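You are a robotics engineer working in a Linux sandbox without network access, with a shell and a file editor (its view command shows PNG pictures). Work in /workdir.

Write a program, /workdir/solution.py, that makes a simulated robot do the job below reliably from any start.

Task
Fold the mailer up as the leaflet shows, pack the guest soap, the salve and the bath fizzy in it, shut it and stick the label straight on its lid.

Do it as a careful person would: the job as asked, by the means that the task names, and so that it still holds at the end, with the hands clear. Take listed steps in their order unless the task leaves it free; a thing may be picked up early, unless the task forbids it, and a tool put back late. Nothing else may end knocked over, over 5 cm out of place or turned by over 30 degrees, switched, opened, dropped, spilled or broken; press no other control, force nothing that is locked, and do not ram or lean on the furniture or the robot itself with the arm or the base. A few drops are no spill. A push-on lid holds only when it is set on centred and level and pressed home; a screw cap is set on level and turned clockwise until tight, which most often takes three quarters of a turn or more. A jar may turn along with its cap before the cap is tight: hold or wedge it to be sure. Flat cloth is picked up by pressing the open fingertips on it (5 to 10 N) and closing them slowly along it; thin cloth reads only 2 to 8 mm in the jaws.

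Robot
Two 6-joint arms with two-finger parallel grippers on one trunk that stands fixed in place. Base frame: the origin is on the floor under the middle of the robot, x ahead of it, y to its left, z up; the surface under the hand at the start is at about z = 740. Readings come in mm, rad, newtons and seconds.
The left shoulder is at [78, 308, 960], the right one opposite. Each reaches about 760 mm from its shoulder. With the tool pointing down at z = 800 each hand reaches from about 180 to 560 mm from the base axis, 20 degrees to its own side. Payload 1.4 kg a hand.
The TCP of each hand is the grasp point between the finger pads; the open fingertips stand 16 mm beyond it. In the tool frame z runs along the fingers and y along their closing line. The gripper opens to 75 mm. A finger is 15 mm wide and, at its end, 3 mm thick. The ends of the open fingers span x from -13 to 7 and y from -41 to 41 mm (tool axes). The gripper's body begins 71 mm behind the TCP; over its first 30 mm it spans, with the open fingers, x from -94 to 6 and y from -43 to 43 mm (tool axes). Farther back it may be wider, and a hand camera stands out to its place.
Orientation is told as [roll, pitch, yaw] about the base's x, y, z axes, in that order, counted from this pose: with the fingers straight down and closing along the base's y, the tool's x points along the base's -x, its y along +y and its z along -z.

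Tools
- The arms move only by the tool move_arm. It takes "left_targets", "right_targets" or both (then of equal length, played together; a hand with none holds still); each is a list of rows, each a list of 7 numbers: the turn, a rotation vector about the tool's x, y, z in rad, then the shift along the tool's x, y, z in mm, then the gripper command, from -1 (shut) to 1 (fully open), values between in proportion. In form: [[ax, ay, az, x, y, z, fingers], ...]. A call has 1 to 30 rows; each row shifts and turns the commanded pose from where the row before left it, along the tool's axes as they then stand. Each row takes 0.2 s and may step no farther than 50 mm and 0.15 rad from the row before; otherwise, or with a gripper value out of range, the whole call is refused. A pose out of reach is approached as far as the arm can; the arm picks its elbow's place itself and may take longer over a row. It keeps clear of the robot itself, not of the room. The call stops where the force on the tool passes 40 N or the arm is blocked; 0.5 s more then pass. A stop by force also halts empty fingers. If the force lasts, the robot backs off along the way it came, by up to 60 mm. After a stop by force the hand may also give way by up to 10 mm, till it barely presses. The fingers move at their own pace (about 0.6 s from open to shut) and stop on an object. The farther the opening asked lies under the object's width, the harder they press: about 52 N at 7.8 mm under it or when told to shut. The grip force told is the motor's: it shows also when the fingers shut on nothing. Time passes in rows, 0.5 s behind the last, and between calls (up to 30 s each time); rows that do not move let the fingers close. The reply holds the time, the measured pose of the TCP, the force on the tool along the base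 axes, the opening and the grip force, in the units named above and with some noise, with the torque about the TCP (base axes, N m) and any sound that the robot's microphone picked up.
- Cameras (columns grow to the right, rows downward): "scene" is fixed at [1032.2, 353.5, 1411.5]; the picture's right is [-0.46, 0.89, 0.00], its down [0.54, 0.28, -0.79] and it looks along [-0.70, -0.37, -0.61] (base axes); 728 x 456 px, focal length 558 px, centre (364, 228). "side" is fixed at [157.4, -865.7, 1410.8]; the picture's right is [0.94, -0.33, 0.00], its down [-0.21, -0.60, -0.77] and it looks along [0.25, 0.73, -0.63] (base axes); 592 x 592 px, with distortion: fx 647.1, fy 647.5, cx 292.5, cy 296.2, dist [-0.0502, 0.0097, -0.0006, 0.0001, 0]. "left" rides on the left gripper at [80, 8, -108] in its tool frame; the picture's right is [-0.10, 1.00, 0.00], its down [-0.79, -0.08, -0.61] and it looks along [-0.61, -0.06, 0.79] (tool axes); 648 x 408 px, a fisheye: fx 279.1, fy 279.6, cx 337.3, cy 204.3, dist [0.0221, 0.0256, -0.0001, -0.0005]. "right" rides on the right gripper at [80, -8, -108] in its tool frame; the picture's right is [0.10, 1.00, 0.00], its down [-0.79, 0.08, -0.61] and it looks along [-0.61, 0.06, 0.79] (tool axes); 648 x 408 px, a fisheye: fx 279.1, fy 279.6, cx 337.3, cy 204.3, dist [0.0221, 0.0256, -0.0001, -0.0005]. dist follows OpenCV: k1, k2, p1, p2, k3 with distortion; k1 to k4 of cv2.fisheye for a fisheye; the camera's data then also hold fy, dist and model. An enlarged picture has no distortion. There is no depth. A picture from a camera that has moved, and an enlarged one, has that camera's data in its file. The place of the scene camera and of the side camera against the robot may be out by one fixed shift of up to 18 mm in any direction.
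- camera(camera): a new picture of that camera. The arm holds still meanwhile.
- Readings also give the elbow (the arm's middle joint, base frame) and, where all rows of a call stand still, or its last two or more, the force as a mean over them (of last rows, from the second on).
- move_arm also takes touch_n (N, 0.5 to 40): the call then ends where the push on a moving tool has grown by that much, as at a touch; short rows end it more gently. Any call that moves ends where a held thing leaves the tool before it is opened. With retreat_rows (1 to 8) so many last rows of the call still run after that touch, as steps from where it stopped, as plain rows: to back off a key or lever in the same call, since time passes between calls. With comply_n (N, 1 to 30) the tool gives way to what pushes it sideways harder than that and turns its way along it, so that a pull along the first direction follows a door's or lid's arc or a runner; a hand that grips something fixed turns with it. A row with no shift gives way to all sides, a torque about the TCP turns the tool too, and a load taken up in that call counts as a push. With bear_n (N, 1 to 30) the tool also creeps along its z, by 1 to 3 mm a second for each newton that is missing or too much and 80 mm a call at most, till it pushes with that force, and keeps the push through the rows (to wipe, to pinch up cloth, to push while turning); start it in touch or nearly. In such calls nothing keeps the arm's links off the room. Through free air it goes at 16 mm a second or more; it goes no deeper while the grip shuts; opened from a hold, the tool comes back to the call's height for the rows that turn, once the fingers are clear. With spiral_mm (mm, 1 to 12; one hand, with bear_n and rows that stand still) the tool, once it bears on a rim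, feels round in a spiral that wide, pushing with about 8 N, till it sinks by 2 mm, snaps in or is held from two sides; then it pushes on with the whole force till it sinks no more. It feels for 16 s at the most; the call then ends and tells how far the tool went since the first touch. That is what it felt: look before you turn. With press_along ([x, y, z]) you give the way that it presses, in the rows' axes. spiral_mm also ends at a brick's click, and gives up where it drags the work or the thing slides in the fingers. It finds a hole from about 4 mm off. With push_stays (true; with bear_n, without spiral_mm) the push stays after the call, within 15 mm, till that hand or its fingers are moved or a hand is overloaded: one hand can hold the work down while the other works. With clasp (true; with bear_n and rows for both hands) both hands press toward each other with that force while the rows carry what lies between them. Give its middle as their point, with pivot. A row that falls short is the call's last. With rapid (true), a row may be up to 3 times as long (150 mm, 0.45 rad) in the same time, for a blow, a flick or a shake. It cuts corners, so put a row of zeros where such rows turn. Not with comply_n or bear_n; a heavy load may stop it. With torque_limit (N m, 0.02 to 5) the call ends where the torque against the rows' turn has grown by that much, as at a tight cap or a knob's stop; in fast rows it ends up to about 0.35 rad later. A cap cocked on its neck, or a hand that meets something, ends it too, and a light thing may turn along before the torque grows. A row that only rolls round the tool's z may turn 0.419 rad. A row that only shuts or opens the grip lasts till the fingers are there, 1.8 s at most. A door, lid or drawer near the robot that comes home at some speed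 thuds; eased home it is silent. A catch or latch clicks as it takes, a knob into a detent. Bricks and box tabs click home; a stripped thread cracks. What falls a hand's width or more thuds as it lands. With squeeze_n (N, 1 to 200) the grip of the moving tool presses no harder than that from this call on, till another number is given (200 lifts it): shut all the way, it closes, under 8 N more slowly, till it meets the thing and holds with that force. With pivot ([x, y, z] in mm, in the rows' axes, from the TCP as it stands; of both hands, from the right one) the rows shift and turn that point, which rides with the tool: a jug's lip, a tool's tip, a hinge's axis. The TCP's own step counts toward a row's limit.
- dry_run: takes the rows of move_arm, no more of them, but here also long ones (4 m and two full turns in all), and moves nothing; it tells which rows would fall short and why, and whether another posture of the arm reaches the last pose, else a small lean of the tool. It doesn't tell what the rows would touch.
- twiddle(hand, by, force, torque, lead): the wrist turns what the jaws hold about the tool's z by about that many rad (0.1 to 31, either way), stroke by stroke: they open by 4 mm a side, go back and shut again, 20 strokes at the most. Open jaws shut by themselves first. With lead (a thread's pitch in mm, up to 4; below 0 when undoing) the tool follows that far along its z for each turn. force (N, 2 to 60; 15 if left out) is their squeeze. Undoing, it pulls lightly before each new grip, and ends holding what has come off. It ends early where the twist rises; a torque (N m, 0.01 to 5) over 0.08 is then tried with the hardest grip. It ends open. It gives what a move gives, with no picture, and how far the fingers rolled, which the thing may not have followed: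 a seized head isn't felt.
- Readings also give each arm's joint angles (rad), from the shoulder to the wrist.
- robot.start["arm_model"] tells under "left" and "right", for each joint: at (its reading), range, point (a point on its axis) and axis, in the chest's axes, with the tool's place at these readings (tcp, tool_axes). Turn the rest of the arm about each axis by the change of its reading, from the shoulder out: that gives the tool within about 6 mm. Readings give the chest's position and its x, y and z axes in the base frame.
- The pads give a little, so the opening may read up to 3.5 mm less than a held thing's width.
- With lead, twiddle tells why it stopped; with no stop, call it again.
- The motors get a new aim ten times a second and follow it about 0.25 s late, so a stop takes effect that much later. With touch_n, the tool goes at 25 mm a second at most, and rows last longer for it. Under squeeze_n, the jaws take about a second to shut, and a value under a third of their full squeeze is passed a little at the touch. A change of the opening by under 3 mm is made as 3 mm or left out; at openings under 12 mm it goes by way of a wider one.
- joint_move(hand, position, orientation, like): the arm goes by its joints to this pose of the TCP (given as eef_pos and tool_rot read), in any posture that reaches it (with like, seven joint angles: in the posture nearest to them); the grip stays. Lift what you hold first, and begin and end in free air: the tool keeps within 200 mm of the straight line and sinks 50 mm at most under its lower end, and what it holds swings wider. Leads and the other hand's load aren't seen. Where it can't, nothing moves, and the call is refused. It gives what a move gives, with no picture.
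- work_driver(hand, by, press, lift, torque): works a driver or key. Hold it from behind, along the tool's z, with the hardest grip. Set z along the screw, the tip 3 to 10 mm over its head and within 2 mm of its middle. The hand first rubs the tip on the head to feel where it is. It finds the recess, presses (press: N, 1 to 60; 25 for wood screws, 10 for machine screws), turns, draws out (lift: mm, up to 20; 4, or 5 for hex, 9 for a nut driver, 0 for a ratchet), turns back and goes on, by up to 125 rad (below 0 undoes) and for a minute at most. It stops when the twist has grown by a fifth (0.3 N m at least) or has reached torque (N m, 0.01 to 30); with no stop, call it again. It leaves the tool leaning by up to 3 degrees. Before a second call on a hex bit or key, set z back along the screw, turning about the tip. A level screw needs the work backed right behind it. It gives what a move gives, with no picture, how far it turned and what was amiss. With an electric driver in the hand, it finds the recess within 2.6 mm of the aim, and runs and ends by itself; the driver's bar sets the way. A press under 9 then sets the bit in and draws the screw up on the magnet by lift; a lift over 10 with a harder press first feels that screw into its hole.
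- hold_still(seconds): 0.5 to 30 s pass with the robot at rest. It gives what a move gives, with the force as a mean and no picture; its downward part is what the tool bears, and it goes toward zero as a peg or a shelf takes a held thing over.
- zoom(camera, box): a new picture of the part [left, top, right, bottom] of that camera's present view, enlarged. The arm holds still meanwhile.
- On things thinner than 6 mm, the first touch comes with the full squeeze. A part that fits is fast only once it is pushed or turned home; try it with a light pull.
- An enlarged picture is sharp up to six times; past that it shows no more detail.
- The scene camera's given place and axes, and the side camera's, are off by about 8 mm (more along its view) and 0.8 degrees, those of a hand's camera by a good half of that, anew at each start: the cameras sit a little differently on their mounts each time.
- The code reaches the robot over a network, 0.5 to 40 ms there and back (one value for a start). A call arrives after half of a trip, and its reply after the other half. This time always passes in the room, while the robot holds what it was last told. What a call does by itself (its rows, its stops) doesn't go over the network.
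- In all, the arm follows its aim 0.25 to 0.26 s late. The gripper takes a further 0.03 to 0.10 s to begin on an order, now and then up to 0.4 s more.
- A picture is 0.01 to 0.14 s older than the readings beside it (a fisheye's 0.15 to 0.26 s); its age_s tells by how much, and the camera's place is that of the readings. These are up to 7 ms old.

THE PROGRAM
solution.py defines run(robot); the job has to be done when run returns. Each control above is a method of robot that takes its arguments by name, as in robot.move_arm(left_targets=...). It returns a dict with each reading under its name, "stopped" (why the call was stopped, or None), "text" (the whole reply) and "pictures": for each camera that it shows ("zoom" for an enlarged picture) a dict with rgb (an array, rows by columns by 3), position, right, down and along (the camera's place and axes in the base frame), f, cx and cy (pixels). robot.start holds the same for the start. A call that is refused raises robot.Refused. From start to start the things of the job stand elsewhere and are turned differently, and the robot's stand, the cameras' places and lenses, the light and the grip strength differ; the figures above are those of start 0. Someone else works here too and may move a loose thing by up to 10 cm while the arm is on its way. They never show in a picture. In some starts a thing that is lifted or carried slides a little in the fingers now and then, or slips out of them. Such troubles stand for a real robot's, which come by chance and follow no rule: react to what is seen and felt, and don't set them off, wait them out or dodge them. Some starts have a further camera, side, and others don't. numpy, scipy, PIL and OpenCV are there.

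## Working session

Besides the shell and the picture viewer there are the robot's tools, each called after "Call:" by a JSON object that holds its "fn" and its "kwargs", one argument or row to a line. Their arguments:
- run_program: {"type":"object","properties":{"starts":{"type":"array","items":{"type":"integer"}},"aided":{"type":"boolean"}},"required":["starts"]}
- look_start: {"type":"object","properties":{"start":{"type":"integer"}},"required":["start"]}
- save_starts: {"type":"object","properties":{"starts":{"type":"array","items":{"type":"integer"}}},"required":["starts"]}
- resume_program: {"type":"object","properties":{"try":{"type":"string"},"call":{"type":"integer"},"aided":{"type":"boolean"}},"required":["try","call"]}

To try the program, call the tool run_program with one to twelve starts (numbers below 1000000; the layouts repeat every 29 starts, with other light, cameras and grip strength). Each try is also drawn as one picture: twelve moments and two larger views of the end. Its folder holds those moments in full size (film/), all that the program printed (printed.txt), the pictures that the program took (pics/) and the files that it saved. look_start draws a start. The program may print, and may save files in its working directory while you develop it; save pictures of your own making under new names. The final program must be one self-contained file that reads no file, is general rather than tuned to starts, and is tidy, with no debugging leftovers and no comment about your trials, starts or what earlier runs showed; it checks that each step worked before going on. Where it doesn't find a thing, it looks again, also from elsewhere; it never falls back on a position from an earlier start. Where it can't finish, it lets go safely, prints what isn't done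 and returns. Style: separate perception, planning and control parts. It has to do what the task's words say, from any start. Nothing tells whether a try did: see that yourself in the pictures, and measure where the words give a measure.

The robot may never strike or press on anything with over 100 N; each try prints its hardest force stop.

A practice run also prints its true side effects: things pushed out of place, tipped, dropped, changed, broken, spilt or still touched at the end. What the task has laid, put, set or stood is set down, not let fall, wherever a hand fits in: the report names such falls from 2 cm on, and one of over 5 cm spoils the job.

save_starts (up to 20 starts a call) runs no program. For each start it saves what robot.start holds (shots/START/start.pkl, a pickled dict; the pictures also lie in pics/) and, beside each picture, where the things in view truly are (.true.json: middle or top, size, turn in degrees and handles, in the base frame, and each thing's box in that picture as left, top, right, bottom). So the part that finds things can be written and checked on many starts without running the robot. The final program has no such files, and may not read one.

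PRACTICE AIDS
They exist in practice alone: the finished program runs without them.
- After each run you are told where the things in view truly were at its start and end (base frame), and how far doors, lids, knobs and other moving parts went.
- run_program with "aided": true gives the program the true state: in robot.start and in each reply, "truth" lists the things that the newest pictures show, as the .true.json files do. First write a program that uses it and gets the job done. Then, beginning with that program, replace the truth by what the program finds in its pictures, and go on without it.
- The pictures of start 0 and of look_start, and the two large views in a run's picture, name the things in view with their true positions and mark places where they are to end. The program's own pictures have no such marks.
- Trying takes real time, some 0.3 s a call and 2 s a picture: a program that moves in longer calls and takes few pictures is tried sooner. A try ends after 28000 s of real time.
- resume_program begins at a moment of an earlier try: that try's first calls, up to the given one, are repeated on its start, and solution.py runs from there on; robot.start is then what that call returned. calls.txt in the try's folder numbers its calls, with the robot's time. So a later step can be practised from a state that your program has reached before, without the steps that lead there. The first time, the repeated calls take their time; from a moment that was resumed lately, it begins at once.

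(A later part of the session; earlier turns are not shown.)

```bash
cd /workdir && cat > tmp/w2.py <<'E'
import re,glob
for d in sorted(glob.glob('runs/089_*')+glob.glob('runs/09[135]_*')):
    A={}; out=[]; prev={}
    for l in open(d+'/log.txt',errors='ignore'):
        if 'observe' in l:
            m=re.search(r'back=\d+\((\d+)\)',l)
            if m: A['back']=int(m[1])
            continue
        if '|' not in l: continue
        before=dict(A); A.update({k:int(v) for k,v in re.findall(r'(\w+)=(-?\d+)',l.split('|')[1])})
        m=re.match(r'#\d+ t\d+ raise_side ([LR])\((-?\d+),(-?\d+),(\d+)\) F\((\S+)\) g(\S+) \|',l)
        if m and int(m[4])>95 and float(m[6])<10:
            h=m[1].lower(); out.append(f"{h} back{before.get('back')} fr{before.get('front')} be{before.get(h+'be')} fe{before.get(h+'fe')} -> o{A[h+'o']} be{A[h+'be']} F{m[5].split(',')[0]}")
    if out: print(d[5:],' | '.join(out))
E
python tmp/w2.py; sed -n 1,45p src/10_mailer.py
```

```text
089_start10 r back86 fr89 be80 fe91 -> o90 be90 F7 | l back86 fr89 be74 fe84 -> o90 be74 F-8
089_start12 r back86 fr90 be78 fe91 -> o90 be90 F9 | l back87 fr90 be75 fe83 -> o90 be75 F-9
089_start18 r back83 fr89 be76 fe89 -> o89 be89 F5
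089_start19 r back85 fr89 be79 fe92 -> o90 be90 F5 | l back86 fr89 be73 fe82 -> o90 be73 F-9
089_start6 r back86 fr89 be78 fe89 -> o90 be90 F6 | l back86 fr89 be73 fe85 -> o90 be73 F-7
089_start7 r back84 fr89 be82 fe92 -> o90 be90 F8 | l back85 fr89 be74 fe81 -> o90 be74 F-8
089_start9 r back86 fr89 be78 fe91 -> o90 be90 F6 | l back86 fr89 be74 fe83 -> o89 be74 F-8
091_start18 r back85 fr89 be77 fe90 -> o89 be89 F6 | l back86 fr89 be76 fe83 -> o88 be76 F-7
091_start19 r back86 fr89 be76 fe91 -> o90 be90 F5 | l back85 fr89 be73 fe82 -> o90 be73 F-8
091_start29 r back86 fr89 be74 fe89 -> o90 be90 F6 | l back87 fr89 be76 fe84 -> o88 be89 F-9
091_start31 r back88 fr89 be82 fe92 -> o90 be90 F4
091_start32 r back90 fr89 be80 fe89 -> o56 be86 F26
091_start33 r back86 fr89 be80 fe92 -> o90 be90 F8 | l back87 fr89 be77 fe84 -> o90 be77 F-10
091_start40 r back87 fr89 be80 fe93 -> o90 be90 F6 | l back87 fr89 be74 fe85 -> o90 be74 F-9
091_start41 r back88 fr90 be80 fe92 -> o86 be89 F6
091_start43 r back86 fr89 be82 fe91 -> o90 be90 F6 | l back87 fr89 be75 fe84 -> o90 be75 F-12
091_start44 r back86 fr88 be79 fe93 -> o90 be90 F2 | l back86 fr88 be76 fe82 -> o90 be76 F-11
091_start45 r back87 fr88 be78 fe90 -> o90 be90 F5
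093_start19 r back86 fr89 be79 fe92 -> o90 be90 F8 | l back86 fr89 be76 fe82 -> o90 be76 F-9
093_start29 r back86 fr89 be75 fe92 -> o89 be89 F4 | l back87 fr89 be77 fe81 -> o90 be77 F-10
093_start31 r back86 fr89 be79 fe91 -> o90 be90 F4 | l back86 fr89 be76 fe83 -> o90 be76 F-4
093_start32 r back88 fr89 be69 fe78 -> o90 be90 F7 | l back86 fr89 be76 fe86 -> o90 be76 F-7
093_start34 r back86 fr89 be80 fe92 -> o90 be90 F2 | l back87 fr89 be76 fe83 -> o90 be76 F-8
093_start38 r back85 fr89 be78 fe91 -> o90 be90 F8 | l back87 fr89 be77 fe84 -> o90 be77 F-8
093_start41 r back87 fr90 be82 fe94 -> o90 be90 F8 | l back86 fr90 be75 fe84 -> o90 be75 F-7
093_start44 r back86 fr88 be80 fe92 -> o90 be90 F4 | l back86 fr88 be78 fe84 -> o90 be78 F-12
093_start45 r back86 fr88 be78 fe90 -> o90 be90 F7 | l back86 fr88 be75 fe78 -> o82 be75 F-8
093_start46 r back87 fr89 be80 fe89 -> o90 be90 F6 | l back86 fr89 be72 fe84 -> o90 be72 F-10
095_start30 r back85 fr88 be78 fe90 -> o90 be90 F6 | l back87 fr88 be78 fe83 -> o90 be78 F-9
095_start35 r back86 fr89 be79 fe90 -> o90 be90 F7 | l back86 fr89 be73 fe83 -> o90 be73 F-8
095_start36 r back88 fr89 be78 fe90 -> o90 be90 F3 | l back86 fr89 be80 fe87 -> o59 be80 F-27
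095_start37 r back86 fr89 be78 fe90 -> o87 be89 F7 | l back86 fr89 be76 fe85 -> o87 be76 F-5
095_start39 r back86 fr89 be81 fe90 -> o87 be89 F7 | l back86 fr89 be73 fe82 -> o90 be73 F-9
095_start42 r back89 fr89 be75 fe90 -> o90 be90 F8 | l back87 fr89 be75 fe84 -> o90 be75 F-6
095_start47 r back85 fr89 be75 fe90 -> o90 be90 F7 | l back87 fr89 be74 fe82 -> o84 be74 F-6
095_start48 r back87 fr89 be78 fe90 -> o90 be90 F5 | l back87 fr89 be75 fe83 -> o90 be75 F-6
095_start58 r back85 fr90 be78 fe93 -> o89 be89 F2 | l back86 fr90 be74 fe82 -> o83 be74 F-12
095_start60 r back87 fr89 be80 fe92 -> o90 be90 F3 | l back87 fr89 be74 fe83 -> o90 be74 F-13
095_start61 r back86 fr89 be79 fe88 -> o90 be90 F6 | l back86 fr89 be79 fe86 -> o62 be79 F-21
095_start62 r back85 fr89 be80 fe91 -> o90 be90 F6 | l back87 fr89 be77 fe80 -> o90 be77 F-8
# ======================================================================================
# The mailer: its panels as they lie in the flat blank
# ======================================================================================

CARD, DOUBLE_WALL = 3.0, 9.8
GOODS = {"guest soap": (35, 24, 24), "salve": (24, 24, 22), "bath fizzy": (24, 24, 22)}  # half sides, height
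GOOD_WIDTH, LABEL_HEIGHT, TRAY_FLOOR = 47.0, 75.0, 5.0


class Panel:
    """A stiff piece of the blank; it rises about a crease through `hinge` on its parent."""

    def __init__(self, parent, hinge, outward, outline):
        self.parent = parent
        self.hinge = np.array([*hinge, CARD / 2])
        self.axis = np.cross([*outward, 0], [0, 0, 1.0])
        self.outline = np.array(outline, float)

    def samples(self, step=16):
        """Points that are spread evenly over the panel."""
        low, high = self.outline.min(0), self.outline.max(0)
        xs, ys = (np.linspace(a, b, 2 + int((b - a) / step)) for a, b in zip(low, high))
        return [(x, y, CARD / 2) for x in xs for y in ys
                if cv2.pointPolygonTest(self.outline.astype(np.float32), (x, y), True) > -4]


def make_panels():
    def both_halves(half):
        return half + [(-x, y) for x, y in half[::-1] if abs(x) > 1e-6]

    panels = {
        "bottom": Panel(None, (0, 0), (0, 1), both_halves([(98, -56.5), (98, 56.5)])),
        "front": Panel("bottom", (0, -56.5), (0, -1),
                       both_halves(arc(0, -114.3, 11, 90, 0) + [(95, -114.3), (95, -56.5)])),
        "back": Panel("bottom", (0, 56.5), (0, 1), both_halves([(95, 56.5), (95, 114.3)])),
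        "lid": Panel("back", (0, 114.3), (0, 1), both_halves([(87, 114.3), (87, 223)])),
        "tuck": Panel("lid", (0, 223), (0, 1), both_halves([(82, 223)] + arc(60, 252, 22, 0, 90))),
    }
    ear = [(95, 59.5), (142, 59.5), (147, 64.5), (147, 96), (122, 110), (95, 112)]
    wings = [
        ("front ear", "front", 95, [(x, -y) for x, y in ear[::-1]]),
        ("back ear", "back", 95, ear),
        ("outer", "bottom", 98, [(98, -56.5), (101, -57.7), (156, -57.7), (156, 57.7),
                                 (101, 57.7), (98, 56.5)]),
```

```bash
cd /workdir && sed -n 45,74p src/10_mailer.py; cat > exp/e57.py <<'E'
def run(robot):
    job=begin(robot); self=job; hand='left'
    holder, scoop = OTHER[hand], scoop_wing()
    self.check_walls(hand, scoop[0])
    level = self.last[holder]
    self.go(holder, placed(turn_about((98, 0, 0), (0, 1, 0), 9), [level]))
    self.go(hand, scoop[1:3])
    self.go_both({hand: scoop[3:], holder: [level]})
    self.holds(hand)
    for i,s in enumerate(raise_wing()):
        self.go(hand,[s]); 
        for c in job.rig.lenses: 
            r=job.rig.robot.camera(camera=c)
        say('    ',{abbr(k):round(v,1) for k,v in tangles(job).items()})
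        if i in(4,6): peek(job,f's{i}',at=(-105,30,45),rad=75,cams=['scene','side','left'] if 'side' in job.rig.lenses else ['scene','left','right'])
E
python build.py exp/e57.py runs/095_start36/ck_fold_left_side.pkl
```

```text
                                 (101, 57.7), (98, 56.5)]),
        ("top", "{} outer", 156, [(156, -54), (163, -54), (163, 54), (156, 54)]),
        ("inner", "{} top", 163, [(163, -54), (218.5, -50.5), (218.5, 50.5), (163, 54)]),
        ("flap", "lid", 87, [(87, 116), (95, 117.5), (105, 123), (115, 132.5), (125, 145.5),
                             (135, 162), (135, 199), (87, 216)]),
    ]
    for hand, side in SIDE.items():
        for name, parent, crease, outline in wings:
            panels[f"{hand} {name}"] = Panel(parent.format(hand), (side * crease, 0), (side, 0),
                                             [(side * x, y) for x, y in outline[::side]])
    return panels


PANELS = make_panels()
SLOTS = [np.array([(89, 18), (93.5, 18), (93.5, 41), (89, 41)]) * (sx, sy)
         for sx in (-1, 1) for sy in (-1, 1)]


def panel_frames(angles):
    """Where each panel of the flat blank is carried by these angles of the creases and of the bottom (degrees)."""
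    pitch, roll = angles.get("pitch", 0.0), angles.get("roll", 0.0)
    frames = {"bottom": turn_about((0, 56.5 * np.tanh(2 * pitch), 0), RIGHTWARD, -pitch)
              @ turn_about((98 * np.tanh(2 * roll), 0, 0), FORWARD, -roll)}
    for name, panel in PANELS.items():
        if panel.parent:
            frames[name] = frames[panel.parent] @ turn_about(panel.hinge, panel.axis,
                                                             angles.get(name, 0.0))
    return frames


resume at call 290
```

Call:
{"fn": "resume_program", "kwargs": {
  "try": "095_start36",
  "call": 290,
  "aided": true
}}

```text
start 36: the program ran to its end; ended at 473 s after 51 calls; force stops 0; side effects: wj mailer right side is still touched; wj mailer right inner is still touched; wj mailer left inner is still touched; wj mailer flap is still touched; wj mailer does not stay where it was left; picture: runs/096_start36/film.png
truly, at the start (base frame, mm): mailer middle [421.0, -42.0, 741.0], turned -95.0 degrees; guest soap middle [693.0, 312.0, 757.0], turned -30.0 degrees; mailer inside top [425.0, -43.0, 743.0], turned -95.0 degrees; salve middle [627.0, 271.0, 756.0], turned -38.0 degrees; bath fizzy middle [657.0, 196.0, 756.0], turned 147.0 degrees; label middle [602.0, -473.0, 815.0], turned -65.0 degrees; mailer right front ear middle [328.0, -155.0, 741.0], turned to -0.0 degrees (shut 90.0, open 0.0); mailer right outer wall middle [411.0, -170.0, 741.0], turned to -0.0 degrees (shut 90.0, open 0.0); mailer front wall middle [337.0, -36.0, 741.0], turned to 0.0 degrees (shut 90.0, open 0.0); mailer right wall top middle [409.0, -202.0, 741.0], turned to 0.0 degrees (shut 90.0, open 0.0); mailer right inner wall middle [406.0, -234.0, 741.0], turned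 to 0.0 degrees (shut 90.0, open 0.0); mailer left inner wall middle [437.0, 149.0, 741.0], turned to 0.0 degrees (shut 90.0, open 0.0); mailer left front ear middle [347.0, 84.0, 741.0], turned to -0.0 degrees (shut 90.0, open 0.0); mailer left wall top middle [434.0, 117.0, 741.0], turned to 0.0 degrees (shut 90.0, open 0.0); mailer right back ear middle [496.0, -169.0, 741.0], turned to 0.0 degrees (shut 90.0, open 0.0); mailer left outer wall middle [432.0, 85.0, 741.0], turned to -0.0 degrees (shut 90.0, open 0.0)
truly, at the end (base frame, mm): mailer middle [395.0, -49.0, 759.0], turned -96.0 degrees; guest soap middle [693.0, 312.0, 757.0], turned -30.0 degrees; mailer inside top [399.0, -49.0, 761.0], turned -96.0 degrees; salve middle [627.0, 271.0, 756.0], turned -38.0 degrees; bath fizzy middle [657.0, 196.0, 756.0], turned 147.0 degrees; label middle [602.0, -473.0, 815.0], turned -65.0 degrees; mailer right front ear middle [349.0, -142.0, 772.0], turned to 90.0 degrees (shut 90.0, open 0.0); mailer left inner wall middle [398.0, 68.0, 857.0], turned to 20.4 degrees (shut 90.0, open 0.0); mailer right inner wall middle [382.0, -142.0, 777.0], turned to 90.0 degrees (shut 90.0, open 0.0); mailer right outer wall middle [381.0, -149.0, 777.0], turned to 90.5 degrees (shut 90.0, open 0.0); mailer right wall top middle [378.0, -148.0, 805.0], turned to 90.6 degrees (shut 90.0, open 0.0); mailer left wall top middle [402.0, 73.0, 826.0], turned to 13.8 degrees (shut 90.0, open 0.0); mailer left lid wing middle [451.0, 40.0, 890.0], turned to 0.1 degrees (shut 90.0, open 0.0); mailer right back ear middle [414.0, -149.0, 780.0], turned to 90.0 degrees (shut 90.0, open 0.0); mailer left outer wall middle [404.0, 60.0, 796.0], turned to 60.0 degrees (shut 90.0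, open 0.0); mailer left back ear middle [434.0, 40.0, 801.0], turned to 85.9 degrees (shut 90.0, open 0.0)
truly, parts that move: mailer right front ear turns from 90 (shut) to 0 (open) degrees: -0 at the start, -0 to 154 on the way, 90 at the end; mailer right outer wall turns from 90 (shut) to 0 (open) degrees: -0 at the start, -5.9 to 90.5 on the way, 90.5 at the end; mailer front wall turns from 90 (shut) to 0 (open) degrees: 0 at the start, 0 to 96.1 on the way, 88.4 at the end; mailer right wall top turns from 90 (shut) to 0 (open) degrees: 0 at the start, -1.9 to 99.3 on the way, 90.6 at the end; mailer right inner wall turns from 90 (shut) to 0 (open) degrees: 0 at the start, -1.3 to 102.8 on the way, 90 at the end; mailer left inner wall turns from 90 (shut) to 0 (open) degrees: 0 at the start, -1.4 to 22.6 on the way, 20.4 at the end; mailer left front ear turns from 90 (shut) to 0 (open) degrees: -0 at the start, -0 to 148.5 on the way, 86.7 at the end; mailer left wall top turns from 90 (shut) to 0 (open) degrees: 0 at the start, -1.9 to 17.7 on the way, 13.8 at the end
```

```bash
cd /workdir && cat runs/096_start36/log.txt | cut -c1-170; ls runs/096_start36
```

```text
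#296   observe check_walls left 380,-44,-93 moved 1,0,0 back=86(86)  trim -5,1,-1 0.7s
#297 t460  R(97,-23,21) F(-3,4,1) g8.4 |  | off 3,1,0 z14 tilt8
#298 t462  L(-190,0,23) F(-1,-1,2) g38.7 | lt=-2 lo=-5 | off 3,1,0 z14 tilt8
#299 t464  L(-181,-3,50) F(-1,4,-3) g2.1 R(93,-23,22) F(2,-2,1) g8.4 | li=23 lt=18 lo=12 | off -0,1,1 z3 tilt0
#301 t465  L(-181,-3,50) F(0,4,-3) g2.1 |  | off -0,1,1 z3 tilt0
     {'rfe': 89.6, 'li': 22.6, 'ri': 99.5, 'ro': 90.0, 'rt': 81.0, 'lt': 17.7, 'rbe': 89.6, 'lo': 12.5, 'front': 88.4, 'lbe': 79.6, 'lfe': 86.7}
#306 t466  L(-174,-9,65) F(-0,7,-4) g2.1 | li=20 lt=16 lo=26 | off -2,3,3 z4 tilt2
     {'rfe': 89.8, 'li': 19.2, 'ri': 99.4, 'ro': 90.3, 'rt': 81.0, 'lt': 15.9, 'rbe': 89.8, 'lo': 26.1, 'front': 88.4, 'lbe': 79.6}
#311 t468  L(-161,-11,78) F(-1,4,-3) g2.1 | li=16 rt=81 lt=14 lo=39 lbe=82 | off -2,4,4 z6 tilt4
     {'rfe': 89.8, 'li': 16.3, 'ri': 99.1, 'ro': 90.3, 'rt': 81.4, 'lt': 13.6, 'rbe': 89.8, 'lo': 39.4, 'lf': 0.1, 'lbe': 82.3}
#316 t469  L(-146,-10,88) F(-4,0,-1) g2.1 | li=14 ri=99 lo=51 lbe=85 | off -1,5,4 z6 tilt6
     {'rfe': 89.8, 'li': 14.1, 'ri': 98.7, 'ro': 90.4, 'rt': 81.8, 'lt': 12.1, 'rbe': 89.8, 'lf': 0.1, 'lo': 51.4, 'lbe': 84.6}
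#321 t470  L(-127,-8,98) F(-3,-0,-1) g2.1 | li=9 lt=8 lo=68 lbe=87 | off -1,6,3 z7 tilt7
     {'rfe': 89.9, 'li': 9.0, 'ri': 98.5, 'ro': 90.4, 'rt': 82.0, 'lt': 7.6, 'rbe': 89.9, 'lf': 0.1, 'lo': 68.0, 'lbe': 86.9}
#329 t472  L(-115,1,109) F(-17,-1,6) g2.4 | li=13 ri=95 rt=85 lt=10 | off 2,9,1 z13 tilt7
     {'rfe': 89.9, 'li': 13.1, 'ri': 95.1, 'ro': 90.5, 'rt': 85.4, 'lt': 9.5, 'lf': 0.1, 'rbe': 90.0, 'lo': 66.8, 'lbe': 86.8}
   !![334] the right forearm leant on something, up to 7 N
#334 t473  L(-105,15,117) F(-30,5,19) g5.7 | li=20 ri=90 rt=91 lt=14 lo=60 | off 8,14,-2 z18 tilt9
     {'rfe': 90.0, 'li': 20.4, 'ri': 90.0, 'ro': 90.5, 'rt': 90.6, 'lt': 13.8, 'lf': 0.1, 'rbe': 90.0, 'lo': 60.0, 'lbe': 85.9}
calls.txt
film
film.png
log.txt
p01_s4.png
p02_s6.png
pics
printed.txt
solution.py
views.pkl
```

```bash
cd /workdir && python tmp/mm.py 1 1500 runs/096_start36/p01_s4.png runs/096_start36/p02_s6.png
```

```text
(no output)
```

View /workdir/tmp/m.png

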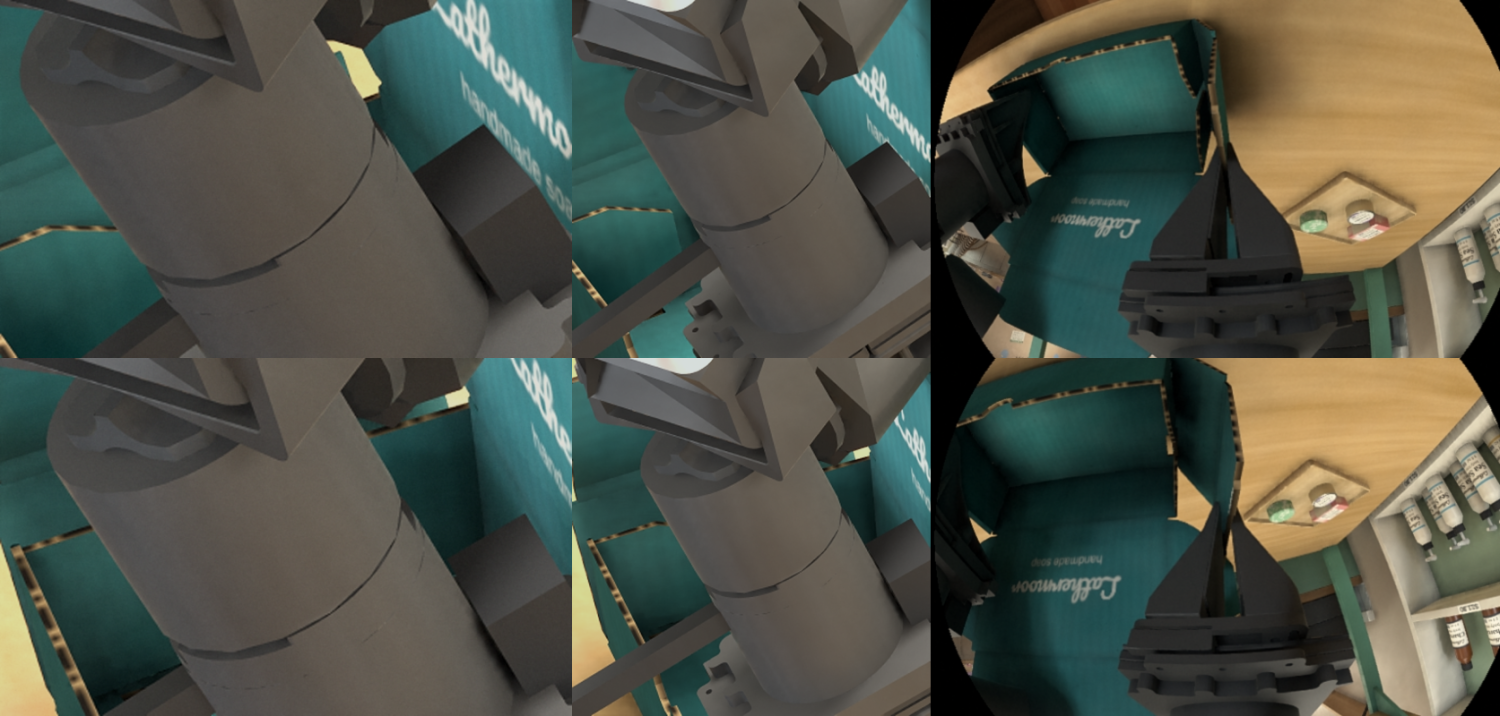

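```bash
cd /workdir && cat > tmp/w3.py <<'E'
from vw import *
P={'right outer':(381,-149,777),'right inner':(382,-142,777),'right top':(378,-148,805),'right front ear':(349,-142,772),'right back ear':(414,-149,780),'left outer':(404,60,796),'left back ear':(434,40,801),'left top':(402,73,826),'left inner':(398,68,857),'left flap':(451,40,890),'bottom':(395,-49,759)}
A={'right outer':90.5,'right top':90.6,'right inner':90,'right front ear':90,'right back ear':90,'left outer':60,'left top':13.8,'left inner':20.4,'left back ear':85.9,'front':88.4,'lid':0}
def fr(x): return {k:pose(x[:3],rotation((0,0,x[5]))@rotation((x[3],x[4],0)))@v for k,v in panel_frames(A|{'back':x[6],'lid':x[7]}).items()}
def res(x): F=fr(x); return np.concatenate([apply(F[n],[*(PANELS[n].outline.min(0)+PANELS[n].outline.max(0))/2,1.5])-p for n,p in P.items()])
r=least_squares(res,[395,-49,758,0,0,-1.67,86,0]); print(r.x[:3],np.degrees(r.x[3:6]),r.x[6:]); print(r.fun.reshape(-1,3).round(1).tolist())
E
./py tmp/w3.py; grep -a "lid=" runs/095_start36/log.txt runs/095_start61/log.txt | cut -c1-150 | grep -o "start.*: \|^[^ ]* t[0-9]* [a-z_]*\|lid=[-0-9]*" | paste - - | tail -22
```

```text
[396.3 -48.8 757.1] [  7.6   6.8 -96.7] [89.2 -2.3]
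[[0.3, 0.6, -1.5], [-0.1, 0.1, 0.4], [-0.5, 0.3, -0.5], [1.7, 0.1, 0.7], [-2.1, -0.6, 0.6], [0.7, -0.5, 0.6], [-1.2, -0.3, 2.3], [0.2, -1.2, 0.5], [-0.4, -0.4, -0.1], [0.4, 1.9, -2.6], [1.1, -0.0, -0.4]]
runs/095_start36/log.txt:#137 t188 raise_walls	lid=2
runs/095_start36/log.txt:#139 t196 raise_walls	lid=4
runs/095_start36/log.txt:#143 t204 carry	lid=2
runs/095_start36/log.txt:#145 t211 raise_walls	lid=-0
runs/095_start36/log.txt:#152 t219 raise_walls	lid=5
runs/095_start36/log.txt:#163 t271 set_walls	lid=1
runs/095_start36/log.txt:#230 t368 fold_ears	lid=-2
runs/095_start61/log.txt:#152 t204 raise_walls	lid=3
runs/095_start61/log.txt:#154 t212 raise_walls	lid=1
runs/095_start61/log.txt:#165 t232 raise_walls	lid=4
runs/095_start61/log.txt:#177 t285 leave_front_wall	lid=0
```

```bash
cd /workdir && wc -l src/*.py
```

```text
   109 src/00_head.py
    74 src/10_mailer.py
   175 src/20_arm.py
   218 src/30_view.py
   132 src/32_things.py
   123 src/34_folded.py
    81 src/40_plan.py
   139 src/42_room.py
   372 src/45_folds.py
    54 src/46_goods.py
    70 src/47_pack.py
    69 src/48_places.py
   141 src/50_control.py
   171 src/55_worker.py
   517 src/60_job.py
  2445 total
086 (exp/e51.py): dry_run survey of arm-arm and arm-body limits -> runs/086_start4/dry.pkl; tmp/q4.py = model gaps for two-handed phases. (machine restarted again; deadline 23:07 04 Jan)
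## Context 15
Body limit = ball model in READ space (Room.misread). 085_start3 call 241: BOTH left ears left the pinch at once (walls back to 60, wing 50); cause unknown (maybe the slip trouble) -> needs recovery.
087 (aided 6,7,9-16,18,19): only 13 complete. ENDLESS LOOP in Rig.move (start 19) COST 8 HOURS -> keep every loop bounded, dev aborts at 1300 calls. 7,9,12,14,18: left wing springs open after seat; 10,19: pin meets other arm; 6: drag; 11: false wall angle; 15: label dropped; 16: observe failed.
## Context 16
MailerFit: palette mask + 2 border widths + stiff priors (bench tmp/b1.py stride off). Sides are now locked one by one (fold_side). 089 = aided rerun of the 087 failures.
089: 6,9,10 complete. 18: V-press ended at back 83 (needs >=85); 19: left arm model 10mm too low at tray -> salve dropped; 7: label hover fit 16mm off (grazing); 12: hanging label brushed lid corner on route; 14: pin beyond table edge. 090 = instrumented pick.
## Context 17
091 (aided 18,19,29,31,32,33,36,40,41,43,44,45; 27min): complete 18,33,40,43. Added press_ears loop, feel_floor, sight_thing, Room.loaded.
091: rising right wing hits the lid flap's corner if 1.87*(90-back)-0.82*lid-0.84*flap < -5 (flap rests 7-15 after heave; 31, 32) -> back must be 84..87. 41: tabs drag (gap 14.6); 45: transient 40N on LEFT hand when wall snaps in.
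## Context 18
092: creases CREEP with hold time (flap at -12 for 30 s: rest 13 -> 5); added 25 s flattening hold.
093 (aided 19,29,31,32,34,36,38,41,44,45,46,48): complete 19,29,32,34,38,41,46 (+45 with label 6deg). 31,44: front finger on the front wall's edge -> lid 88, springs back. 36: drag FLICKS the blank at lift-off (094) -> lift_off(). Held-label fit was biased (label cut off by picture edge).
```

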